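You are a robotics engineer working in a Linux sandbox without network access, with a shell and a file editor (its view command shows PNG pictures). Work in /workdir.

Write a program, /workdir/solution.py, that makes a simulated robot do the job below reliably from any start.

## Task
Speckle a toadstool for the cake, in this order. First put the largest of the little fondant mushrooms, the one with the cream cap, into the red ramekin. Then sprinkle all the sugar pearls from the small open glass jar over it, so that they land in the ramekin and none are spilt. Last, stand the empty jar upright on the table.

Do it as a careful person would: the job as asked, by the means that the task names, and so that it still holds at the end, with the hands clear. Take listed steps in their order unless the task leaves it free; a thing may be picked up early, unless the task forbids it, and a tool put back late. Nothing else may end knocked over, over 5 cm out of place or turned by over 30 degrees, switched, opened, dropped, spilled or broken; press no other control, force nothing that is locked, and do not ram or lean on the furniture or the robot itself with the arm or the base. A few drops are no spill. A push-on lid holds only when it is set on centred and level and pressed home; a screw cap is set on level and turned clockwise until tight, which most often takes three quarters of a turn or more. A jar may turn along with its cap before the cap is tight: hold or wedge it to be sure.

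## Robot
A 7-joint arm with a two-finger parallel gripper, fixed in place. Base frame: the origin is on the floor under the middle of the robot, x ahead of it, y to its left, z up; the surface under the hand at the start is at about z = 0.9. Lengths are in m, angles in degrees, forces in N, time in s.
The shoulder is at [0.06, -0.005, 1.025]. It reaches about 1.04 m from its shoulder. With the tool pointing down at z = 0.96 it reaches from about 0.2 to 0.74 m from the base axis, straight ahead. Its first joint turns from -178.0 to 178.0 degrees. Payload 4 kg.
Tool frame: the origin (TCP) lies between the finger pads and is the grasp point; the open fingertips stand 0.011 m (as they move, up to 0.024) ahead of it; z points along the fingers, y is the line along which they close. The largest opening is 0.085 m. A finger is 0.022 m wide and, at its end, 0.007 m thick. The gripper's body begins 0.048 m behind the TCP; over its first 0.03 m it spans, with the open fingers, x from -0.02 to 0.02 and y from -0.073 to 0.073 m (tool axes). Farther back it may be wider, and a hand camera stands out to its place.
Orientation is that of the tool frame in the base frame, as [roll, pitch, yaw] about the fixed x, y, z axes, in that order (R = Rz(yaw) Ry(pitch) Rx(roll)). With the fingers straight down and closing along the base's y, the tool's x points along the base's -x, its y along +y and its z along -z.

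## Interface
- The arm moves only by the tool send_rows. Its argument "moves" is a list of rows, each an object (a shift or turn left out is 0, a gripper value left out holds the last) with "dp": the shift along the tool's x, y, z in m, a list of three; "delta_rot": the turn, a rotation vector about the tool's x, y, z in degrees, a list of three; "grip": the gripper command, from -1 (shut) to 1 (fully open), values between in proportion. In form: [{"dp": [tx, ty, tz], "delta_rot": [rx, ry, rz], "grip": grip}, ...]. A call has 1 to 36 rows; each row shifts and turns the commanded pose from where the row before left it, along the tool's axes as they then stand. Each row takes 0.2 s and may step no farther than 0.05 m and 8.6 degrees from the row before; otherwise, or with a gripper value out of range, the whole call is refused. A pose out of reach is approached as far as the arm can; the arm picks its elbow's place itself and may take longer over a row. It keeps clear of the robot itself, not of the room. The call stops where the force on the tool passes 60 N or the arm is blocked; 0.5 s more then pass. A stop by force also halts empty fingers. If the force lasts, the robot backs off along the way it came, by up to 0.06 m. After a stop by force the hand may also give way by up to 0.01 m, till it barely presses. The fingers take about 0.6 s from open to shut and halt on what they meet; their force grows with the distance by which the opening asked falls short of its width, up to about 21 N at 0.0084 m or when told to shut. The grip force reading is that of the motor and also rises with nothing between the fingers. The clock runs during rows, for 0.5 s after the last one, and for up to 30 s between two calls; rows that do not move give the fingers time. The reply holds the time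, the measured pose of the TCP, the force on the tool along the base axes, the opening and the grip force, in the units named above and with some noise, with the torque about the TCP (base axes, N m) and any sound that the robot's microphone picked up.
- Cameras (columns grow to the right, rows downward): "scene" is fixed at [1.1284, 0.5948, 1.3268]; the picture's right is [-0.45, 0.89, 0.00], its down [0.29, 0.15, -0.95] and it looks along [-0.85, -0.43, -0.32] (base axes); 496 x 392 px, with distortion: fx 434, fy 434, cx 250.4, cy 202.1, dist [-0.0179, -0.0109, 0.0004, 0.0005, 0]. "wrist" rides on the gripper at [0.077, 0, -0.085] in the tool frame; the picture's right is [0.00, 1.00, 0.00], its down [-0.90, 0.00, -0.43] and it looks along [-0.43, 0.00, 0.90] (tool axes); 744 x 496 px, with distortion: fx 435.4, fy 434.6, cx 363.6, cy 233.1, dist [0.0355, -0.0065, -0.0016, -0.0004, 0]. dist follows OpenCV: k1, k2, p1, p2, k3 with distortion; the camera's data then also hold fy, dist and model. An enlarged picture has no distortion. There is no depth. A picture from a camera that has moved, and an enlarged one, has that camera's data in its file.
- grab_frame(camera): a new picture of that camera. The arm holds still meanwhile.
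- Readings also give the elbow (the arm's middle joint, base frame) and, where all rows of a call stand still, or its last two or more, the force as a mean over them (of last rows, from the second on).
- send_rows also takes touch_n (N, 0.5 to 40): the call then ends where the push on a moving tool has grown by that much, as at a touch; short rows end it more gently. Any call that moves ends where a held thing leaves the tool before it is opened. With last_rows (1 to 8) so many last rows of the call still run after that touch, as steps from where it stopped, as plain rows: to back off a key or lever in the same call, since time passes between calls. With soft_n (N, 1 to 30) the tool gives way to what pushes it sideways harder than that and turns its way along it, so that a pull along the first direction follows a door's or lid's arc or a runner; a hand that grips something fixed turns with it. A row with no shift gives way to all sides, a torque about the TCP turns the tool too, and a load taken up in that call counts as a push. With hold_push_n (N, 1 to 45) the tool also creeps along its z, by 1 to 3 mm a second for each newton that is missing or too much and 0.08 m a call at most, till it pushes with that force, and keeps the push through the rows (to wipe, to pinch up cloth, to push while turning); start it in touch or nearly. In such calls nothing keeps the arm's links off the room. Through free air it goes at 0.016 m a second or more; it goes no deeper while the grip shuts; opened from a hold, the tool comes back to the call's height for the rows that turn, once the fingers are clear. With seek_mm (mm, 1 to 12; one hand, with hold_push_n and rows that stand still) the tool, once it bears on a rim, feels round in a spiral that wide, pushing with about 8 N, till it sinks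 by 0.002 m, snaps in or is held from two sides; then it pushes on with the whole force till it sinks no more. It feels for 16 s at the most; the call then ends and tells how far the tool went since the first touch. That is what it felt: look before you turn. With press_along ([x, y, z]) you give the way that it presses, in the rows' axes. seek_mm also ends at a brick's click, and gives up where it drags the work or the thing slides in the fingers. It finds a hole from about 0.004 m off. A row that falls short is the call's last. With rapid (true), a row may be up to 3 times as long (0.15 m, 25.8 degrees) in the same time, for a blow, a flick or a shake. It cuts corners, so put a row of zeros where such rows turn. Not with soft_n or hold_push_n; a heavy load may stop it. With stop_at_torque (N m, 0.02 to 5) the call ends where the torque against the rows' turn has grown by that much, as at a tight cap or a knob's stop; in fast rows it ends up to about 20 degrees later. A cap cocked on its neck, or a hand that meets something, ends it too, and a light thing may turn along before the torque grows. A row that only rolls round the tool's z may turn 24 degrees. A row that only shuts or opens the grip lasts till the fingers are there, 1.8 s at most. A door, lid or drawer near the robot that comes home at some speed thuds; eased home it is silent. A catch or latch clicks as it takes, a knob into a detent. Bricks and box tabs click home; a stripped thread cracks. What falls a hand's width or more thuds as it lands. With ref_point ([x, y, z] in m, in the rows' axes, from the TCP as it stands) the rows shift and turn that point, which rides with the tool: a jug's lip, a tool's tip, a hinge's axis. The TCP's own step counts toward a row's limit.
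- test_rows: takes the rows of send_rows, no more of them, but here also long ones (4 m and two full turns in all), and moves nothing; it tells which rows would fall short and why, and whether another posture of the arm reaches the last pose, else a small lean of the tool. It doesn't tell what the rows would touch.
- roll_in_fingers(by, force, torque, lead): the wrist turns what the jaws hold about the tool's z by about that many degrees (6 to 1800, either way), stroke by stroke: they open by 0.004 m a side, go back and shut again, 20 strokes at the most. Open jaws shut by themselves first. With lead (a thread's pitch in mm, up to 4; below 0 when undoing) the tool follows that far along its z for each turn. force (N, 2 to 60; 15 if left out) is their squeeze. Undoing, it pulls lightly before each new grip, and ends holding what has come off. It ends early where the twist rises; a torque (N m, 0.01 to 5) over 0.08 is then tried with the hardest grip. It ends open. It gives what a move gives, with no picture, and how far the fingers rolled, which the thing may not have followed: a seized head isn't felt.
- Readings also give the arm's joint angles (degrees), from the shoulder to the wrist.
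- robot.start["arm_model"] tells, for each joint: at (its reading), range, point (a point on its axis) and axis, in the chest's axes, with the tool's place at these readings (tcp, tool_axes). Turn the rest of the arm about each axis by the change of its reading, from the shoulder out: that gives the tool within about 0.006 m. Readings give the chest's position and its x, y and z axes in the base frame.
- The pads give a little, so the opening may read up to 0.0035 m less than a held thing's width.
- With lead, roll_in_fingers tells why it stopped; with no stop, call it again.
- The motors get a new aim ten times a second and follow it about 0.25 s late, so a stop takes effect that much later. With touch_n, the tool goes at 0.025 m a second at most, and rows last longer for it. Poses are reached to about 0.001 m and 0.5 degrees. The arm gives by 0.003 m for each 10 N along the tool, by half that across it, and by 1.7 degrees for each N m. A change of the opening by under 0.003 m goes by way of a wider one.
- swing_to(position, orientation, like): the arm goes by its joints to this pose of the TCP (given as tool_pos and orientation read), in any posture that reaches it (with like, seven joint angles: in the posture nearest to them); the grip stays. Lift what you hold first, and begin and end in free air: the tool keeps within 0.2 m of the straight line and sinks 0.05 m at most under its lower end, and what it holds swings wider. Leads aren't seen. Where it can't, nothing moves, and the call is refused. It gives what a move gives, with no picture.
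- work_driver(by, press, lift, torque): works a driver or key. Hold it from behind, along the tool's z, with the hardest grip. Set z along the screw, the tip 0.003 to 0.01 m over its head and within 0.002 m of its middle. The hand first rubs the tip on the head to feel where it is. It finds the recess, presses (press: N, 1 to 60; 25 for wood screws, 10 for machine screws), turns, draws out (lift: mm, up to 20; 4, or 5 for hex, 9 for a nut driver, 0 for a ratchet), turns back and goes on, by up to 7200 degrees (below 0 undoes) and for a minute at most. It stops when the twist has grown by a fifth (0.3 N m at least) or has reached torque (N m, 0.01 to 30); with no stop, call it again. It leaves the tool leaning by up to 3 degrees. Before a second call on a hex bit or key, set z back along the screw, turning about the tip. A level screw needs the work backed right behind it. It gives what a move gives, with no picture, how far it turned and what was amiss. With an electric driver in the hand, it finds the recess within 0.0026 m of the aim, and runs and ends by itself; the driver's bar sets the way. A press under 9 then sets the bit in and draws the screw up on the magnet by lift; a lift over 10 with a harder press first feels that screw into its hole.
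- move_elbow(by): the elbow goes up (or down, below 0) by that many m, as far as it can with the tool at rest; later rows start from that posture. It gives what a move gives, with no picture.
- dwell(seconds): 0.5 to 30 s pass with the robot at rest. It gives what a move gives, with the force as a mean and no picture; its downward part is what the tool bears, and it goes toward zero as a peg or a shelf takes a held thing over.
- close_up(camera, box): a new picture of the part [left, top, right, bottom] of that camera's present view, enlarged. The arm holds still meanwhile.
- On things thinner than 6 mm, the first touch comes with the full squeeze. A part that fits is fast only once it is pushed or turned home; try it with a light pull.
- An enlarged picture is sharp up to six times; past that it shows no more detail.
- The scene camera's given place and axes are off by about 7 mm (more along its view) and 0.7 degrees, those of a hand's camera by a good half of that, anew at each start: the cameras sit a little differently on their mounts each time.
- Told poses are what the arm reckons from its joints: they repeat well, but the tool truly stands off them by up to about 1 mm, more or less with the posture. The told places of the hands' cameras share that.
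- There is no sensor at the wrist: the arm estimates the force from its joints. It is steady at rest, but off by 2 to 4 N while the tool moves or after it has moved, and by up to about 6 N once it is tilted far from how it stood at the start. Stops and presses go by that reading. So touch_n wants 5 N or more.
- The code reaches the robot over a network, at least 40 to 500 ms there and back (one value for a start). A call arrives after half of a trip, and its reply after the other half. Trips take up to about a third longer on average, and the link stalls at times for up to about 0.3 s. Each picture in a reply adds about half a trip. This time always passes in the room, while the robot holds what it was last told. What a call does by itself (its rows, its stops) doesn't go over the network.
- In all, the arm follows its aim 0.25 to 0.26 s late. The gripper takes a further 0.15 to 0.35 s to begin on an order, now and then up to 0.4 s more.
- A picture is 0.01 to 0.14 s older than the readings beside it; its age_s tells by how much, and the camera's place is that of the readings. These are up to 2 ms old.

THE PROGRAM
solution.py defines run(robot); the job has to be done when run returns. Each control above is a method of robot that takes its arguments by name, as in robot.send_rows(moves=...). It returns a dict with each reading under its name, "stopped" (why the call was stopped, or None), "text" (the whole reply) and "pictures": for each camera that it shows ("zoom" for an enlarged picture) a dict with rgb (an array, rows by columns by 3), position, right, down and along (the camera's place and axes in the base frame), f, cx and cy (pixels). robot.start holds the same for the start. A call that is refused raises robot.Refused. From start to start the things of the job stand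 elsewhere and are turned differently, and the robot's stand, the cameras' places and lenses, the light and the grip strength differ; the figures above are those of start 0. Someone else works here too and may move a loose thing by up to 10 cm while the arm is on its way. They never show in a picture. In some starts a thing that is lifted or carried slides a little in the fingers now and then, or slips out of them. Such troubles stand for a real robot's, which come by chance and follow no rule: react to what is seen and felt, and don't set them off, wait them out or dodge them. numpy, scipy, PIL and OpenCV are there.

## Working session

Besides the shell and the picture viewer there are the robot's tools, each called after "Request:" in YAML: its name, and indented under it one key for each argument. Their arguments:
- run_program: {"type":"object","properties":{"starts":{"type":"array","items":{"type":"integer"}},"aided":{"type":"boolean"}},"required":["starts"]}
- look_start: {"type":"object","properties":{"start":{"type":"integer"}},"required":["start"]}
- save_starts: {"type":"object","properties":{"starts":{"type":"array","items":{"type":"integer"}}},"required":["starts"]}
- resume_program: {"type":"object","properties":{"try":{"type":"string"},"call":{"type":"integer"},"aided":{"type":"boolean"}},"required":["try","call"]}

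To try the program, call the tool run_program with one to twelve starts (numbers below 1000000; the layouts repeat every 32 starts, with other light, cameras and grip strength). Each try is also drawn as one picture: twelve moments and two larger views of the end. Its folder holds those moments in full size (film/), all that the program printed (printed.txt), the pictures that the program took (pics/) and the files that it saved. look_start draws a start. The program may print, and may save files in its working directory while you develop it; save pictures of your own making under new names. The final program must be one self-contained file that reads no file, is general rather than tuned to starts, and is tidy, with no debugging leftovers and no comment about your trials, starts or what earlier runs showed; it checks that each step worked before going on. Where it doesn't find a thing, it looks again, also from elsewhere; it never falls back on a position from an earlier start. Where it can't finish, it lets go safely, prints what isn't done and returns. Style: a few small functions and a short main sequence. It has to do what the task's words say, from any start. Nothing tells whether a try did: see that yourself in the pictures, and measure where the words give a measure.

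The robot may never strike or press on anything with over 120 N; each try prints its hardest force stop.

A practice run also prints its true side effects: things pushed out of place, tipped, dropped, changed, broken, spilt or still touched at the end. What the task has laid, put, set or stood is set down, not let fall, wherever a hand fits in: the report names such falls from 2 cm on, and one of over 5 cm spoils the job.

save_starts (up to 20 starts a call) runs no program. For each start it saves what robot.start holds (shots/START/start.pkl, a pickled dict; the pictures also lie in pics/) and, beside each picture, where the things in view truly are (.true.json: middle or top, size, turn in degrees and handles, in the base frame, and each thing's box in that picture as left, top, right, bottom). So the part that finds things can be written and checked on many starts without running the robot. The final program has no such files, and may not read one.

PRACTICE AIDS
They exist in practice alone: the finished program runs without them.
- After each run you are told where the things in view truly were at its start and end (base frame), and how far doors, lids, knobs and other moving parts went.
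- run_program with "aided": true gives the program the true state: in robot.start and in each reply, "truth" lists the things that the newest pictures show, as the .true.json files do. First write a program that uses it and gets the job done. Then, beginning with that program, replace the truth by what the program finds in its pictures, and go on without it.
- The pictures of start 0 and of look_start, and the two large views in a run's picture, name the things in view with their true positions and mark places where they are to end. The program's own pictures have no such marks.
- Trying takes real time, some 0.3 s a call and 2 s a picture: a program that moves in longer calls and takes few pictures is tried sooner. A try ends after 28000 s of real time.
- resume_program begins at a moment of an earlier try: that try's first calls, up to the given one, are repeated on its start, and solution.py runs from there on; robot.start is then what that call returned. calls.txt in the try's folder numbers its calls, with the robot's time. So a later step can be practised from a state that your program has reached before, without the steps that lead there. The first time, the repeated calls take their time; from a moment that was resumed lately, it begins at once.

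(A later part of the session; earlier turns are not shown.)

```bash
cd /workdir && sed -n 1,380p main.py
```

```text
"""Put the cream mushroom in the ramekin, pour the sugar pearls over it, stand the empty jar down.

Everything is found with the wrist camera. A "spot" is the point on the table under a thing.
"""
import itertools
from collections import namedtuple

import cv2
import numpy as np
from scipy import ndimage, optimize, sparse
from scipy.spatial.transform import Rotation

TABLE = 0.9
UP = np.array([0.0, 0.0, 1.0])
SHOULDER = np.array([0.06, 0.0, TABLE])      # the first joint's axis, at table height
WORK_AREA = np.array([0.4, 0.0, TABLE]), 0.62  # middle and half width
LENS, LENS_DIP = np.array([0.077, 0.0, -0.085]), 25.5
FINGERTIP = 0.024                            # ahead of the TCP when nearly shut
RAMEKIN_RADIUS, RAMEKIN_HEIGHT, RAMEKIN_FLOOR = 0.045, 0.046, 0.008
JAR_RADIUS, JAR_HEIGHT, JAR_MOUTH, PEARL_LEVEL = 0.0295, 0.085, 0.025, 0.021
JAR_GRIP_HEIGHT, JAR_GRIP_DIP = 0.042, 30
CARRY_HEIGHT = 0.018                         # a jar that slips from here stays between the pads
MAP_CELL = 0.002
# Tilt of the jar, and its lip's place: before the ramekin's middle and above the table.
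POUR = np.array([[0, 0.070, 0.106], [30, 0.042, 0.098], [60, 0.020, 0.087], [90, 0.012, 0.066],
                 [110, 0.012, 0.060], [120, 0.012, 0.062], [132, 0.012, 0.072]])


class Trouble(Exception):
    """A step did not work out and has to be begun again."""


# ---------------------------------------------------------------- geometry

def unit(azimuth):
    return np.array([np.cos(np.radians(azimuth)), np.sin(np.radians(azimuth)), 0.0])


def bearing(point):
    return np.degrees(np.arctan2(point[1] - SHOULDER[1], point[0] - SHOULDER[0]))


def apart(a, b=SHOULDER):
    """Level distance, by default from the shoulder."""
    return np.linalg.norm((a - b)[..., :2], axis=-1)


def turned(axis, degrees):
    return Rotation.from_rotvec(axis * degrees, degrees=True).as_matrix()


def hand(azimuth, dip):
    """Tool axes with the fingers toward the azimuth, dipped below level, and the camera on top."""
    return turned(UP, azimuth) @ turned(unit(90), 90 + dip) @ np.diag([-1.0, -1.0, 1.0])


def camera_pose(eye, dip):
    axes = hand(bearing(eye), dip - LENS_DIP)
    return eye - axes @ LENS, axes


def lathe(*profile):
    """Points on a body of revolution, from (radius, height) pairs."""
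    return np.array([r * unit(a) + z * UP for r, z in profile for a in range(0, 360, 6)])


def grid(middle, half, cell):
    steps = np.arange(-round(half / cell), round(half / cell) + 1) * cell
    return middle + np.stack(np.broadcast_arrays(steps[None, :], steps[:, None], 0.0), axis=-1)


def rows_through(poses, step, turn):
    rows = []
    for (start, axes), (end, end_axes) in zip(poses, poses[1:]):
        twist = Rotation.from_matrix(axes.T @ end_axes).as_rotvec(degrees=True)
        count = int(np.ceil(max(1, np.linalg.norm(end - start) / step, np.linalg.norm(twist) / turn)))
        for i in range(count):
            shift = (axes @ turned(twist, i / count)).T @ (end - start)
            rows.append({"dp": (shift / count).tolist(), "delta_rot": (twist / count).tolist()})
    return rows


# ---------------------------------------------------------------- pictures

def blur(image, sigma):
    return cv2.GaussianBlur(image, (0, 0), sigma)


class Camera:
    """What is learnt about the wrist camera: its offset on the mount and the table's tints in it."""

    def __init__(self):
        self.mount, self.table_tints = np.zeros(6), np.zeros(3)

    def calibrate(self, views):
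        """Make rays to the same mark meet, and meet on the table."""
        self.table_tints += np.median(np.vstack([v.tints()[v.clear][::20] for v in views]), axis=0)
        pairs = [shared_marks(a, b) for a, b in itertools.combinations(views, 2)
                 if apart(a.pose[0], b.pose[0]) < 0.3]

        def misfit(mount):
            self.mount = mount
            prior = np.repeat(mount * [0.1, 0.1, 0.1, 0.05, 0.05, 0.05], 30)
            return np.concatenate([prior] + [ray_misfit(*pair) for pair in pairs if pair])

        for scale in (0.002, 0.0005):
            self.mount = optimize.least_squares(misfit, self.mount, loss="cauchy", f_scale=scale,
                                                x_scale=0.003).x


class View:
    """An undistorted wrist picture; `clear` is the part that the fingers do not hide."""

    def __init__(self, picture, camera, opening):
        self.camera = camera
        self.told = (np.array(picture["position"]),
                     np.column_stack([picture[k] for k in ("right", "down", "along")]))
        self.f = np.array([picture["f"], picture.get("fy", picture["f"])])
        self.c = np.array([picture["cx"], picture["cy"]])
        matrix = np.array([[self.f[0], 0, self.c[0]], [0, self.f[1], self.c[1]], [0, 0, 1]])
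        rgb = cv2.undistort(picture["rgb"], matrix, np.array(picture.get("dist", [0.0] * 5)))
        self.logs = np.log(rgb + np.float32(8))
        self.grey = self.logs.mean(axis=2)
        x, y = np.meshgrid(*[(np.arange(rgb.shape[1 - i]) - self.c[i]) / self.f[i] for i in (0, 1)])
        inside = ndimage.minimum_filter(rgb.any(axis=2), 11, mode="constant")
        self.clear = inside & ((y < 0.09) | ((abs(x) < 0.3) & (opening > 0.08)))

    @property
    def pose(self):
        (eye, axes), mount = self.told, self.camera.mount
        return eye + axes @ mount[:3], axes @ Rotation.from_rotvec(mount[3:]).as_matrix()

    def pixels(self, points):
        eye, axes = self.pose
        local = (points - eye) @ axes
        return np.float32(local[..., :2] / np.maximum(local[..., 2:], 1e-3) * self.f + self.c)

    def rays(self, pixels):
        return np.c_[(pixels - self.c) / self.f, np.ones(len(pixels))] @ self.pose[1].T

    def sample(self, image, points):
        return cv2.remap(np.float32(image), self.pixels(points), None, cv2.INTER_LINEAR)

    def tints(self):
        """How much redder, yellower and warmer than the table each pixel is."""
        weights = np.float32([[1, -1.5, 0.5], [-1.5, 2.5, -1], [1, 0, -1]])
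        return blur(self.logs, 1) @ weights.T - np.float32(self.camera.table_tints)


def shared_marks(a, b):
    """Pixels of the same patches of table in two views, or None."""
    points = grid(np.r_[(a.pose[0] + b.pose[0])[:2] / 2, TABLE], 0.25, 0.001)
    both = ndimage.minimum_filter(a.sample(a.clear, points) * b.sample(b.clear, points), 31, mode="constant")
    start = np.float32(np.argwhere(both[::14, ::14] > 0.9)[:, ::-1] * 14)
    if len(start) < 20:
        return None
    grains = []
    for view in (a, b):
        grey = view.sample(view.grey, points)
        detail = blur(grey, 1) - blur(grey, 4)
        grains.append(np.uint8(np.clip(128 + 40 * detail / np.sqrt(blur(detail ** 2, 5) + 4e-6), 0, 255)))
    there = cv2.calcOpticalFlowPyrLK(*grains, start, None, winSize=(31, 31), maxLevel=2)[0]
    back, _, error = cv2.calcOpticalFlowPyrLK(*grains[::-1], there, None, winSize=(31, 31), maxLevel=2)
    good = (np.linalg.norm(back - start, axis=1) < 0.3) & (error[:, 0] < 22)
    return a, b, *[view.pixels(points[0, 0] + 0.001 * np.pad(cells[good], [(0, 0), (0, 1)]))
                   for view, cells in ((a, start), (b, there))]


def ray_misfit(a, b, pixels_a, pixels_b):
    """The gaps between paired rays, and their weighted heights above the table where they cross."""
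    ray_a, ray_b, base = a.rays(pixels_a), b.rays(pixels_b), b.pose[0] - a.pose[0]
    normal = np.cross(ray_a, ray_b)
    size = np.linalg.norm(normal, axis=1)
    depth = np.sum(np.cross(base, ray_b) * normal, axis=1) / size ** 2
    return np.r_[normal @ base / size, 0.4 * (a.pose[0][2] + depth * ray_a[:, 2] - TABLE)]


def overlay(views, images, points):
    """The mean of each image channel at these points over the views that see them, and how many do."""
    total = sum(v.sample(np.dstack([image, v.clear]) * v.clear[..., None], points) for v, image in zip(views, images))
    *sums, count = np.moveaxis(total, 2, 0)
    return *(sums / np.maximum(count, 1)), count


# ---------------------------------------------------------------- finding things

def not_red(view):
    return -np.interp(view.tints()[..., 0], [0.05, 0.25], [0, 1])


def cream(view):
    _, yellow, warm = np.moveaxis(view.tints(), 2, 0)
    return np.interp(yellow, [0.015, 0.055], [0, 1]) * np.interp(warm, [-0.3, -0.2, 0.1, 0.2], [0, 1, 1, 0])


def speckle(view):
    """Grey, with pearl-sized detail in every direction."""
    eye, axes = view.pose
    per_mm = 0.001 * view.f[0] * max(-axes[2, 2], 0.5) / (eye[2] - TABLE - PEARL_LEVEL)
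    gy, gx = np.gradient(blur(view.grey, 0.6 * per_mm) - blur(view.grey, 2 * per_mm))
    xx, xy, yy = (blur(product, 2 * per_mm) for product in (gx * gx, gx * gy, gy * gy))
    weakest = np.sqrt(np.maximum(xx + yy - np.hypot(xx - yy, 2 * xy), 0)) * per_mm
    return np.interp(weakest, [0.009, 0.024], [0, 1]) * np.interp(view.tints()[..., 2], [-0.11, -0.05], [1, 0])


def mushroom_shape(yaw):
    """Cap and stem of the large mushroom: on its side with the cap toward the yaw, else cap down."""
    cap = lathe(*[(0.0148 * np.cos(a), 0.0095 + 0.006 * np.sin(a)) for a in np.radians(range(-75, 76, 25))])
    stem = lathe((0.005, -0.0175), (0.005, 0.0095))
    if yaw is None:
        return [0.0155 * UP - part for part in (cap, stem)]
    return [0.0105 * UP + part @ (turned(UP, yaw) @ turned(unit(90), 69)).T for part in (cap, stem)]


# A thing shows as its feature inside its outline (to the depth `inner`) but not around it (`outer`).
# A yaw of None stands for a posture that is round when seen from above.
Thing = namedtuple("Thing", "name feature shape height inner outer yaws")
MUSHROOM = Thing("the mushroom", cream, mushroom_shape, 0.012, 1, 0.004, [None, *range(0, 360, 15)])
RAMEKIN = Thing("the ramekin", not_red, lambda _: [lathe((0.0422, 0.045))], 0.045, 0.004, 0.003, [None])
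PEARLS = Thing("the jar of pearls", speckle, lambda _: [lathe((0.025, 0.005), (0.025, 0.022))],
               0.016, 1, 0.012, [None])


def template(thing, yaw, sight, cell):
    """The thing's outline as seen along `sight`, as a filter for a level map at its height."""
    parts = thing.shape(yaw)
    half = int((abs(np.vstack(parts)[:, :2]).max() + 0.022) / cell)
    inside = np.zeros((2 * half + 1, 2 * half + 1), np.uint8)
    for points in parts:
        flat = (points - (points[:, 2:] - thing.height) * sight / sight[2])[:, :2] / cell + half
        cv2.fillConvexPoly(inside, cv2.convexHull(np.int32(flat * 16)), 1, shift=4)
    plus = (inside == 1) & (ndimage.distance_transform_edt(inside) * cell <= thing.inner)
    minus = (inside == 0) & (ndimage.distance_transform_edt(1 - inside) * cell <= thing.outer)
    return np.float32(plus / plus.sum() - minus / minus.sum())


def locate(thing, views, spot, within, least, skip=()):
    """The thing's spot and yaw, searched coarsely and then finely; it must score at least `least`."""
    images, yaws = [thing.feature(v) for v in views], thing.yaws
    for half, cell in ((within, 0.0015), (0.004, 0.0005)):
        points = grid(spot + thing.height * UP, half + 0.06, cell)
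        weights = [v.sample(v.clear, points[::20, ::20]).mean() + 1e-6 for v in views]
        sight = points.mean(axis=(0, 1)) - np.average([v.pose[0] for v in views], axis=0, weights=weights)
        shown = overlay(views, images, points)[0]
        scores = np.array([cv2.filter2D(shown, -1, template(thing, yaw, sight, cell)) for yaw in yaws])
        scores *= np.all([apart(points, spot) <= half] + [apart(points, s) > 0.02 for s in skip], axis=0)
        best, row, column = np.unravel_index(scores.argmax(), scores.shape)
        spot, yaw = points[row, column] - thing.height * UP, yaws[best]
        yaws = [None] if yaw is None else yaw + np.arange(-12, 13, 3)
    if scores.max() < least:
        raise Trouble(f"{thing.name} is not to be seen")
    return spot, yaw


def jar_stands(view, spot):
    """Whether the edge of a level mouth shows at the jar's height above the spot."""
    gy, gx = np.gradient(blur(view.grey, 1.2))
    edges = (gx + 1j * gy) ** 2 / (gx ** 2 + gy ** 2 + 0.004 ** 2)
    rims = grid(spot, 0.012, 0.0005).reshape(-1, 1, 3) + lathe((JAR_MOUTH, JAR_HEIGHT))
    along = np.angle(np.gradient(view.pixels(rims) @ [1, 1j], axis=1))
    seen = view.sample(blur(edges.real, 2), rims) + 1j * view.sample(blur(edges.imag, 2), rims)
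    return -np.real(seen * np.exp(-2j * along)).mean(axis=1).min() > 0.35


def pearl_share(view, middle, radius):
    """How much of a level disc shows pearls; the corners of a glare do not count."""
    points = grid(middle, radius, 0.001)
    bright = view.sample(blur(view.grey, 2), points) > np.median(view.grey[view.clear]) + 0.2
    shown = view.sample(speckle(view), points) * ~ndimage.maximum_filter(bright, 11)
    return shown[apart(points, middle) <= radius].mean()


# ---------------------------------------------------------------- the way across the table

def widened(image, radius):
    size = 2 * round(radius / MAP_CELL) + 1
    return cv2.dilate(np.float32(image), cv2.getStructuringElement(cv2.MORPH_ELLIPSE, (size, size)))


def depth_cues(view):
    """Per pixel: whether it lies on an edge, its fine detail, and that detail squared."""
    shades = blur(view.logs, 1.1) @ np.float32([[0.33, 0.33, 0.33], [1.5, 0, -1.5]]).T
    steps = cv2.morphologyEx(shades, cv2.MORPH_GRADIENT, cv2.getStructuringElement(cv2.MORPH_ELLIPSE, (7, 7)))
    detail = blur(view.grey, 1) - blur(view.grey, 4)
    detail /= np.sqrt(blur(detail ** 2, 4) + 0.02 ** 2)
    return np.dstack([steps.max(axis=2) > 0.1, detail, detail ** 2])


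def clutter_heights(views, points):
    """Space is empty where plain table shows through it, or well above where the views agree."""
    cues, levels = [depth_cues(v) for v in views], np.arange(0, 0.05, 0.003)
    filled, agreement = np.zeros(points.shape[:2], np.float32), []
    for level in levels:
        edge, detail, squared, count = overlay(views, cues, points + level * UP)
        filled[(edge > 0.78) | (count < 1)] = level
        agreement.append(blur((count * detail ** 2 - squared) / np.maximum(count - 1, 1), 0.006 / MAP_CELL))
    outline = np.where(count > 1.5, levels[np.argmax(agreement, axis=0)], levels[-1])
    return cv2.medianBlur(np.float32(np.minimum(filled, 1.5 * outline + 0.003)), 5)


class Ground:
    """A map of how high things stand, and of where there is room for jar and hand on the bare table."""

    def __init__(self, views, jar, ramekin):
        self.points = grid((jar + ramekin) / 2, apart(jar, ramekin) / 2 + 0.2, MAP_CELL)
        height = clutter_heights(views, self.points)
        height[(apart(self.points, jar) < 0.05) | (apart(self.points, ramekin) < 0.065)] = 0
        height[apart(self.points, ramekin) < RAMEKIN_RADIUS] = RAMEKIN_HEIGHT
        self.below = widened(height, JAR_RADIUS + 0.007)
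        covered = abs(overlay(views, [v.tints()[..., 2] for v in views], self.points)[0]) > 0.1
        crowded = widened(covered, JAR_RADIUS + 0.008) + widened(height > 0.025, 0.065) + (self.below > 0.004)
        self.room = (crowded == 0) & (abs(apart(self.points) - 0.5) < 0.27)

    def cell(self, spot):
        return int(apart(self.points, spot).argmin())

    def room_near(self, spot, otherwise):
        return min(self.points[self.room], key=lambda at: apart(at, spot), default=otherwise)

    def route(self, start, goal):
        """Places for the jar's base, a finger's width apart, along the way that lets it stay lowest."""
        cells = cheapest_path(1 + (blur(self.below, 3) / 0.012) ** 2, self.cell(start), self.cell(goal))
        spots = ndimage.uniform_filter1d(self.points.reshape(-1, 3)[cells], 7, axis=0, mode="nearest")
        lift = np.maximum(self.below.flat[cells] + 0.01, CARRY_HEIGHT)
        steps = np.arange(len(cells))
        lift = (lift - 0.0035 * np.maximum(abs(steps - steps[:, None]) - 3, 0)).max(axis=1)
        spots[0], spots[-1] = start, goal
        return list((spots + lift[:, None] * UP)[np.r_[steps[:-1:5], -1]])


def cheapest_path(cost, start, goal):
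    index = np.arange(cost.size).reshape(cost.shape)
    links = [(index[:-1], index[1:], 1), (index[:, :-1], index[:, 1:], 1),
             (index[:-1, :-1], index[1:, 1:], 1.41), (index[:-1, 1:], index[1:, :-1], 1.41)]
    graph = sum(sparse.csr_matrix(((length * (cost.flat[a] + cost.flat[b])).ravel(), (a.ravel(), b.ravel())),
                                  (cost.size, cost.size)) for a, b, length in links)
    toward_goal = sparse.csgraph.dijkstra(graph, False, goal, return_predecessors=True)[1]
    path = [start]
    while path[-1] != goal:
        path.append(toward_goal[path[-1]])
    return path


# ---------------------------------------------------------------- the arm

class Arm:
    def __init__(self, robot):
        self.robot, self.now, self.camera = robot, robot.start, Camera()

    @property
    def pose(self):
        return (np.array(self.now["tool_pos"]),
                Rotation.from_euler("xyz", self.now["orientation"], degrees=True).as_matrix())

    def go(self, *poses, step=0.04, turn=8, **options):
        """Move through the poses; tell why the arm stopped early, if it did."""
        rows = rows_through([self.pose, *poses], step, turn)
        for first in range(0, len(rows), 36):
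            self.now = self.robot.send_rows(moves=rows[first:first + 36], **options)
            if self.now["stopped"]:
                return self.now["stopped"]
        return None

    def reach(self, *poses, **options):
        """Move through the poses and insist on arriving."""
        stopped = self.go(*poses, **options)
        if stopped or np.linalg.norm(self.pose[0] - poses[-1][0]) > 0.008:
            raise Trouble(stopped or "the arm does not reach that far")

    def swing(self, pose, like):
        angles = Rotation.from_matrix(pose[1]).as_euler("xyz", degrees=True)
        try:
            self.now = self.robot.swing_to(position=pose[0].tolist(), orientation=angles.tolist(),
                                           like=[float(angle) for angle in like])
        except self.robot.Refused:
            self.go(pose)

    def grip(self, width):
        self.now = self.robot.send_rows(moves=[{"grip": float(np.clip(2 * width / 0.085 - 1, -1, 1))}])
        return self.now["opening"]
```

```bash
cd /workdir && sed -n 380,800p main.py
```

```text
        return self.now["opening"]

    def back_off(self, distance):
        position, axes = self.pose
        self.go((position - distance * axes[:, 2], axes), step=0.02)

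    def rise(self):
        """Get well above everything on the table."""
        position, axes = self.pose
        if position[2] < TABLE + 0.2:
            inward = SHOULDER + min(apart(position), 0.6) * unit(bearing(position))
            self.go((position + 0.04 * UP, axes), (inward + 0.25 * UP, axes))

    def look(self):
        picture = self.robot.grab_frame(camera="wrist")["pictures"]["wrist"]
        return View(picture, self.camera, self.now["opening"])

    def look_from(self, eye, dip):
        self.rise()
        self.swing(camera_pose(eye, dip), [bearing(eye), 10, 0, 90, 0, 60, 0])
        return self.look()

    def survey(self, rings, attempt):
        """Pictures from arcs above the table; later attempts sweep wider, from other places."""
        spread, views = 45 + 10 * min(attempt, 3), []
        for ring, radius in enumerate(np.linspace(0.25, 0.63, rings)):
            count = round(1.8 + radius * spread / 10)
            for azimuth in np.linspace(spread, -spread, count)[::(-1) ** ring]:
                eye = SHOULDER + radius * unit(azimuth) + 0.38 * UP
                dip = np.interp(radius, [0.25, 0.5, 0.63], [98, 92, 78])
                if views:
                    self.go(camera_pose(eye, dip), step=0.048)
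                views.append(self.look() if views else self.look_from(eye, dip))
        return views


def close_in(arm, thing, found, stand_off, least):
    """Go to the pose `stand_off(spot, yaw)` and look, until the thing is where it was expected."""
    for _ in range(4):
        arm.reach(stand_off(*found), step=0.03)
        expected, found = found[0], locate(thing, [arm.look()], found[0], 0.12, least)
        if apart(found[0], expected) < 0.006:
            return found
    raise Trouble(f"{thing.name} does not stay in one place")


# ---------------------------------------------------------------- the mushroom

def stem_grasp(spot, yaw, above=0.0):
    """The pose, fingers down, that pinches the stem well clear of the cap."""
    if yaw is None:
        return spot + (FINGERTIP + 0.017 + above) * UP, hand(bearing(spot), 90)
    heading = yaw if unit(yaw) @ unit(bearing(spot)) > 0 else yaw + 180
    return spot - 0.014 * unit(yaw) + (FINGERTIP + 0.003 + above) * UP, hand(heading, 90)


def pinching(arm):
    return arm.now["grip_force"] > 1 and 0.007 < arm.now["opening"] < 0.014


def pinch_mushroom(arm, spot, yaw):
    """Pinch it lightly, since fondant dents. Gives its points in the tool frame."""
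    arm.grip(0.026)
    arm.reach(stem_grasp(spot, yaw, 0.025), step=0.02)
    arm.reach(stem_grasp(spot, yaw), step=0.005, touch_n=7)
    for _ in range(3):
        arm.grip(0.0125)
        arm.grip(0.008)
        if pinching(arm) and arm.now["grip_force"] < 7:
            position, axes = arm.pose
            return (np.vstack(mushroom_shape(yaw)) + spot - position) @ axes
    raise Trouble("the mushroom is not in the fingers")


def carry_height(views, start, goal):
    """Low, unless the jar, which is taller than the other things, may be in the way."""
    try:
        jar, _ = locate(PEARLS, views, *WORK_AREA, 0.5)
        if apart(np.linspace(start, goal), jar).min() > 0.17:
            return RAMEKIN_HEIGHT + 0.012
    except Trouble:
        pass
    return JAR_HEIGHT + 0.025


def in_ramekin(held, ramekin, height=RAMEKIN_FLOOR + 0.003):
    """The pose that has the held points at this height in or over the ramekin, the fingers clear of its rim."""
    axes = hand(bearing(ramekin), np.interp(apart(ramekin), [0.6, 0.8], [90, 65]))
    points = np.vstack([held, [[0.011, 0, FINGERTIP], [-0.011, 0, FINGERTIP], [0, 0, -0.03]]]) @ axes.T
    middle = (points.min(axis=0) + points.max(axis=0)) / 2
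    floor = ramekin + np.r_[-middle[:2], RAMEKIN_FLOOR - points[:, 2].min()]
    return floor + (height - RAMEKIN_FLOOR) * axes[:, 2] / axes[2, 2], axes


def place_mushroom(arm, held, ramekin, height):
    """Lay it in the ramekin and see that it lies there."""
    try:
        ramekin, _ = close_in(arm, RAMEKIN, (ramekin, None), lambda at, _: in_ramekin(held, at, height), 0.25)
    except Trouble:
        if not pinching(arm):
            raise
        found = locate(RAMEKIN, arm.survey(4, 1), *WORK_AREA, 0.25)
        ramekin, _ = close_in(arm, RAMEKIN, found, lambda at, _: in_ramekin(held, at, 0.11), 0.25)
    arm.reach(in_ramekin(held, ramekin), step=0.01)
    arm.grip(0.02)
    arm.back_off(0.085)
    arm.grip(0.085)
    locate(MUSHROOM, [arm.look()], ramekin + RAMEKIN_FLOOR * UP, 0.03, 0.4)


def put_mushroom_in(arm, attempt, lookalikes):
    views = arm.survey(3 + min(attempt, 1), attempt)
    if attempt == 0:
        arm.camera.calibrate(views)
    ramekin, _ = locate(RAMEKIN, views, *WORK_AREA, 0.25)
    found = locate(MUSHROOM, views, *WORK_AREA, 0.4, lookalikes[-2:])
    if apart(found[0], ramekin) < 0.035:
        return
    lookalikes.append(found[0])
    spot, yaw = close_in(arm, MUSHROOM, found, lambda *at: stem_grasp(*at, 0.085), 0.72)
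    lookalikes.pop()
    height = carry_height(views, spot, ramekin)
    held = pinch_mushroom(arm, spot, yaw)
    try:
        arm.reach(stem_grasp(spot, yaw, height), step=0.015)
        if not pinching(arm):
            raise Trouble("the mushroom has slipped")
        place_mushroom(arm, held, ramekin, height)
    except Trouble:
        if pinching(arm):
            arm.back_off(0.1)
            arm.go(stem_grasp(spot, yaw, 0.11))
            arm.go(stem_grasp(spot, yaw), step=0.01, touch_n=7)
        raise


# ---------------------------------------------------------------- the jar

class Jar:
    """The jar as the hand takes it: from the right (side 1) or left (-1), round its middle."""

    def __init__(self, arm, side):
        self.arm, self.side, self.slid = arm, side, np.zeros(3)

    def heading(self, base):
        return bearing(base) + self.side * np.interp(apart(base), [0.2, 0.5, 0.8], [105, 80, 45])

    def pose(self, base, heading=None, tilt=np.eye(3), back=0.0):
        """The tool's pose for a place of the jar's base; `slid` is the base's shift in the tool frame."""
        axes = tilt @ hand(self.heading(base) if heading is None else heading, JAR_GRIP_DIP)
        return base + JAR_GRIP_HEIGHT * tilt @ UP - axes @ (self.slid + back * UP), axes

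    def held(self):
        return 0.05 < self.arm.now["opening"] < 0.064

    def spot(self):
        position, axes = self.arm.pose
        return np.r_[(position + axes @ self.slid)[:2], TABLE]

    def approach(self, spot):
        """Swing the hand round beside the jar, the elbow high, and look."""
        position, axes = self.pose(spot + 0.08 * UP, back=0.14)
        wrist, side = position - 0.3 * axes[:, 2], self.side
        self.arm.swing((position, axes), [bearing(wrist) - 15 * side, 45, -25 * side, 100, -30 * side, 80, 140 * side])
        return close_in(self.arm, PEARLS, (spot, None), lambda at, _: self.pose(at + 0.08 * UP, back=0.14), 0.5)[0]

    def grasp(self, spot):
        """Take the jar and keep a picture of how the pearls sit in the hand. Gives its spot."""
        self.slid = np.zeros(3)
        spot, _ = close_in(self.arm, PEARLS, (spot, None), lambda at, _: self.pose(at, back=0.085), 0.5)
        self.arm.reach(self.pose(spot), step=0.015)
        self.arm.grip(0)
        if not self.held():
            raise Trouble("the jar is not in the fingers")
        self.first = self.arm.look(), spot + PEARL_LEVEL * UP, self.arm.pose[1]
        return spot

    def sits_well(self, view):
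        """Measure the slide in the fingers by the pearls' pattern; False if it is large or unknown."""
        first, pearls, axes = self.first
        pattern = first.sample(first.grey, grid(pearls, 0.015, 0.0003))
        fits = []
        for sunk in np.arange(-0.002, 0.0165, 0.001):
            points = grid(pearls - sunk * UP, 0.027, 0.0003)
            scores = cv2.matchTemplate(first.sample(view.grey, points), pattern, cv2.TM_CCOEFF_NORMED)
            row, column = np.add(np.unravel_index(scores.argmax(), scores.shape), len(pattern) // 2)
            fits.append((scores.max(), points[row, column] - pearls))
        score, shift = max(fits, key=lambda fit: fit[0])
        if score < 0.5 or np.linalg.norm(shift) > 0.011:
            return False
        self.slid = shift @ axes * [1, 0, 1]
        return True

    def set_down(self):
        """Lower the jar until it touches, let go and draw back. Gives its spot."""
        (position, axes), spot = self.arm.pose, self.spot()
        if self.held():
            self.arm.go((np.r_[position[:2], TABLE + JAR_GRIP_HEIGHT - 0.01], axes), step=0.003, touch_n=6)
        self.arm.grip(0.085)
        self.arm.back_off(0.085)
        return spot

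    def pour_azimuth(self, ramekin):
        return bearing(ramekin) + 108 * self.side

    def beside(self, ramekin):
        """The spot from which the pour begins."""
        return ramekin - (POUR[0, 1] + JAR_MOUTH) * unit(self.pour_azimuth(ramekin))

    def pour_pose(self, ramekin, angle):
        """The jar tipped forward by the angle; far out, the hand twists to stay within reach."""
        azimuth = self.pour_azimuth(ramekin)
        twist = self.side * np.interp(apart(ramekin), [0.5, 0.65, 0.75, 0.83], [0, 15, 30, 45])
        heading = np.interp(angle, [0, 60], [self.heading(self.beside(ramekin)), azimuth - twist])
        before, above = (np.interp(angle, POUR[:, 0], POUR[:, i]) for i in (1, 2))
        tilt = turned(unit(azimuth + 90), angle)
        lip = ramekin - before * unit(azimuth) + above * UP
        return self.pose(lip - tilt @ (JAR_MOUTH * unit(azimuth) + JAR_HEIGHT * UP), heading, tilt)

    def tilt(self):
        upright = hand(0, JAR_GRIP_DIP).T @ UP
        return np.degrees(np.arccos(np.clip((self.arm.pose[1] @ upright)[2], -1, 1)))


def check_ramekin(view, ramekin):
    """Its fresh spot; Trouble if it has been moved."""
    spot, _ = locate(RAMEKIN, [view], ramekin, 0.03, 0.2)
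    if apart(spot, ramekin) > 0.012:
        raise Trouble("the ramekin has been moved")
    return spot


def carry(arm, jar, way, ramekin):
    """Carry the jar in short stages and look after each. False if it slips in the fingers."""
    for stage in [way[:1]] + [way[i:i + 4] for i in range(1, len(way), 4)]:
        arm.reach(*[jar.pose(base) for base in stage], step=0.014, turn=4)
        view = arm.look()
        if not jar.sits_well(view):
            return False
        if view.sample(view.clear, ramekin + np.array(RAMEKIN.shape(None))).mean() > 0.7:
            check_ramekin(view, ramekin)
    return True


def pour(arm, jar, ramekin, steepest):
    """Tip the jar slowly with its lip low over the ramekin, and bring it upright again."""
    try:
        arm.reach(*[jar.pour_pose(ramekin, angle) for angle in (0, 30, 60)], step=0.015, turn=5)
        ramekin = check_ramekin(arm.look(), ramekin)
        arm.reach(*[jar.pour_pose(ramekin, angle) for angle in (75, 90)], step=0.01, turn=4)
        arm.reach(*[jar.pour_pose(ramekin, angle) for angle in (100, 110, 120, steepest)], step=0.01, turn=1.2)
        arm.robot.dwell(seconds=1.0)
    finally:
        arm.go(*[jar.pour_pose(ramekin, angle) for angle in (120, 110, 90, 60, 30, 0) if angle < jar.tilt() + 1],
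               step=0.02, turn=7)


def empty_jar(arm, jar, ramekin, onward):
    """Pour, then look into the jar over the bare table at the end of the way onward."""
    for steepest, way in ((126, []), (132, onward[::-1])):
        arm.go(*[jar.pose(base) for base in way], step=0.02, turn=5)
        pour(arm, jar, ramekin, steepest)
        arm.reach(*[jar.pose(base) for base in onward], step=0.02, turn=5)
        if pearl_share(arm.look(), onward[-1] + 0.005 * UP, JAR_MOUTH) < 0.01:
            return
    print("Not confirmed: the jar being quite empty.")


def sprinkle_pearls(arm, attempt):
    """Fetch the jar, empty it over the ramekin and stand it down. Gives both their spots."""
    views = arm.survey(5, attempt)
    ramekin, _ = locate(RAMEKIN, views, *WORK_AREA, 0.25)
    home, _ = locate(PEARLS, views, *WORK_AREA, 0.5, [ramekin])
    ground = Ground(views, home, ramekin)
    jar = Jar(arm, 1 if bearing(home) < bearing(ramekin) + 15 else -1)
    spot, beside = jar.approach(home), jar.beside(ramekin)
    try:
        for _ in range(8):
            if carry(arm, jar, ground.route(jar.grasp(spot), beside), ramekin):
                break
            spot = jar.set_down()
        else:
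            raise Trouble("the jar keeps slipping")
        empty_jar(arm, jar, ramekin, ground.route(beside, ground.room_near(beside, home)))
    except Trouble:
        if jar.held():
            way = ground.route(jar.spot(), ground.room_near(jar.spot(), home))
            arm.go(*[jar.pose(base) for base in way], step=0.015, turn=4)
        jar.set_down()
        raise
    return ramekin, jar.set_down()


def check_result(arm, ramekin, jar_spot):
    """Look at the jar and into the ramekin, which also takes the hand clear of both."""
    stands = jar_stands(arm.look(), jar_spot)
    view = arm.look_from(ramekin - 0.1 * unit(bearing(ramekin)) + 0.32 * UP, 78)
    if not stands:
        print("Not confirmed: the empty jar standing upright.")
    if pearl_share(view, ramekin + 0.015 * UP, 0.03) < 0.2:
        print("Not confirmed: the pearls lying in the ramekin.")


def persist(arm, step, *arguments):
    """Do a step, beginning again from a new look round if it goes wrong."""
    for attempt in range(5):
        try:
            return step(arm, attempt, *arguments)
        except Trouble as trouble:
            print(f"Attempt {attempt + 1}: {trouble}")
            if arm.now["opening"] < 0.02:
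                arm.grip(0.026)
            if arm.pose[0][2] < TABLE + 0.07:
                arm.back_off(0.08)
            arm.rise()
            arm.grip(0.085)
    raise Trouble


def run(robot):
    arm = Arm(robot)
    undone = "the mushroom is not in the ramekin and the pearls are not poured"
    try:
        persist(arm, put_mushroom_in, [])
        undone = "the pearls are not all poured"
        arm.grip(0.085)
        check_result(arm, *persist(arm, sprinkle_pearls))
    except Trouble:
        print(f"Not done: {undone}.")
```

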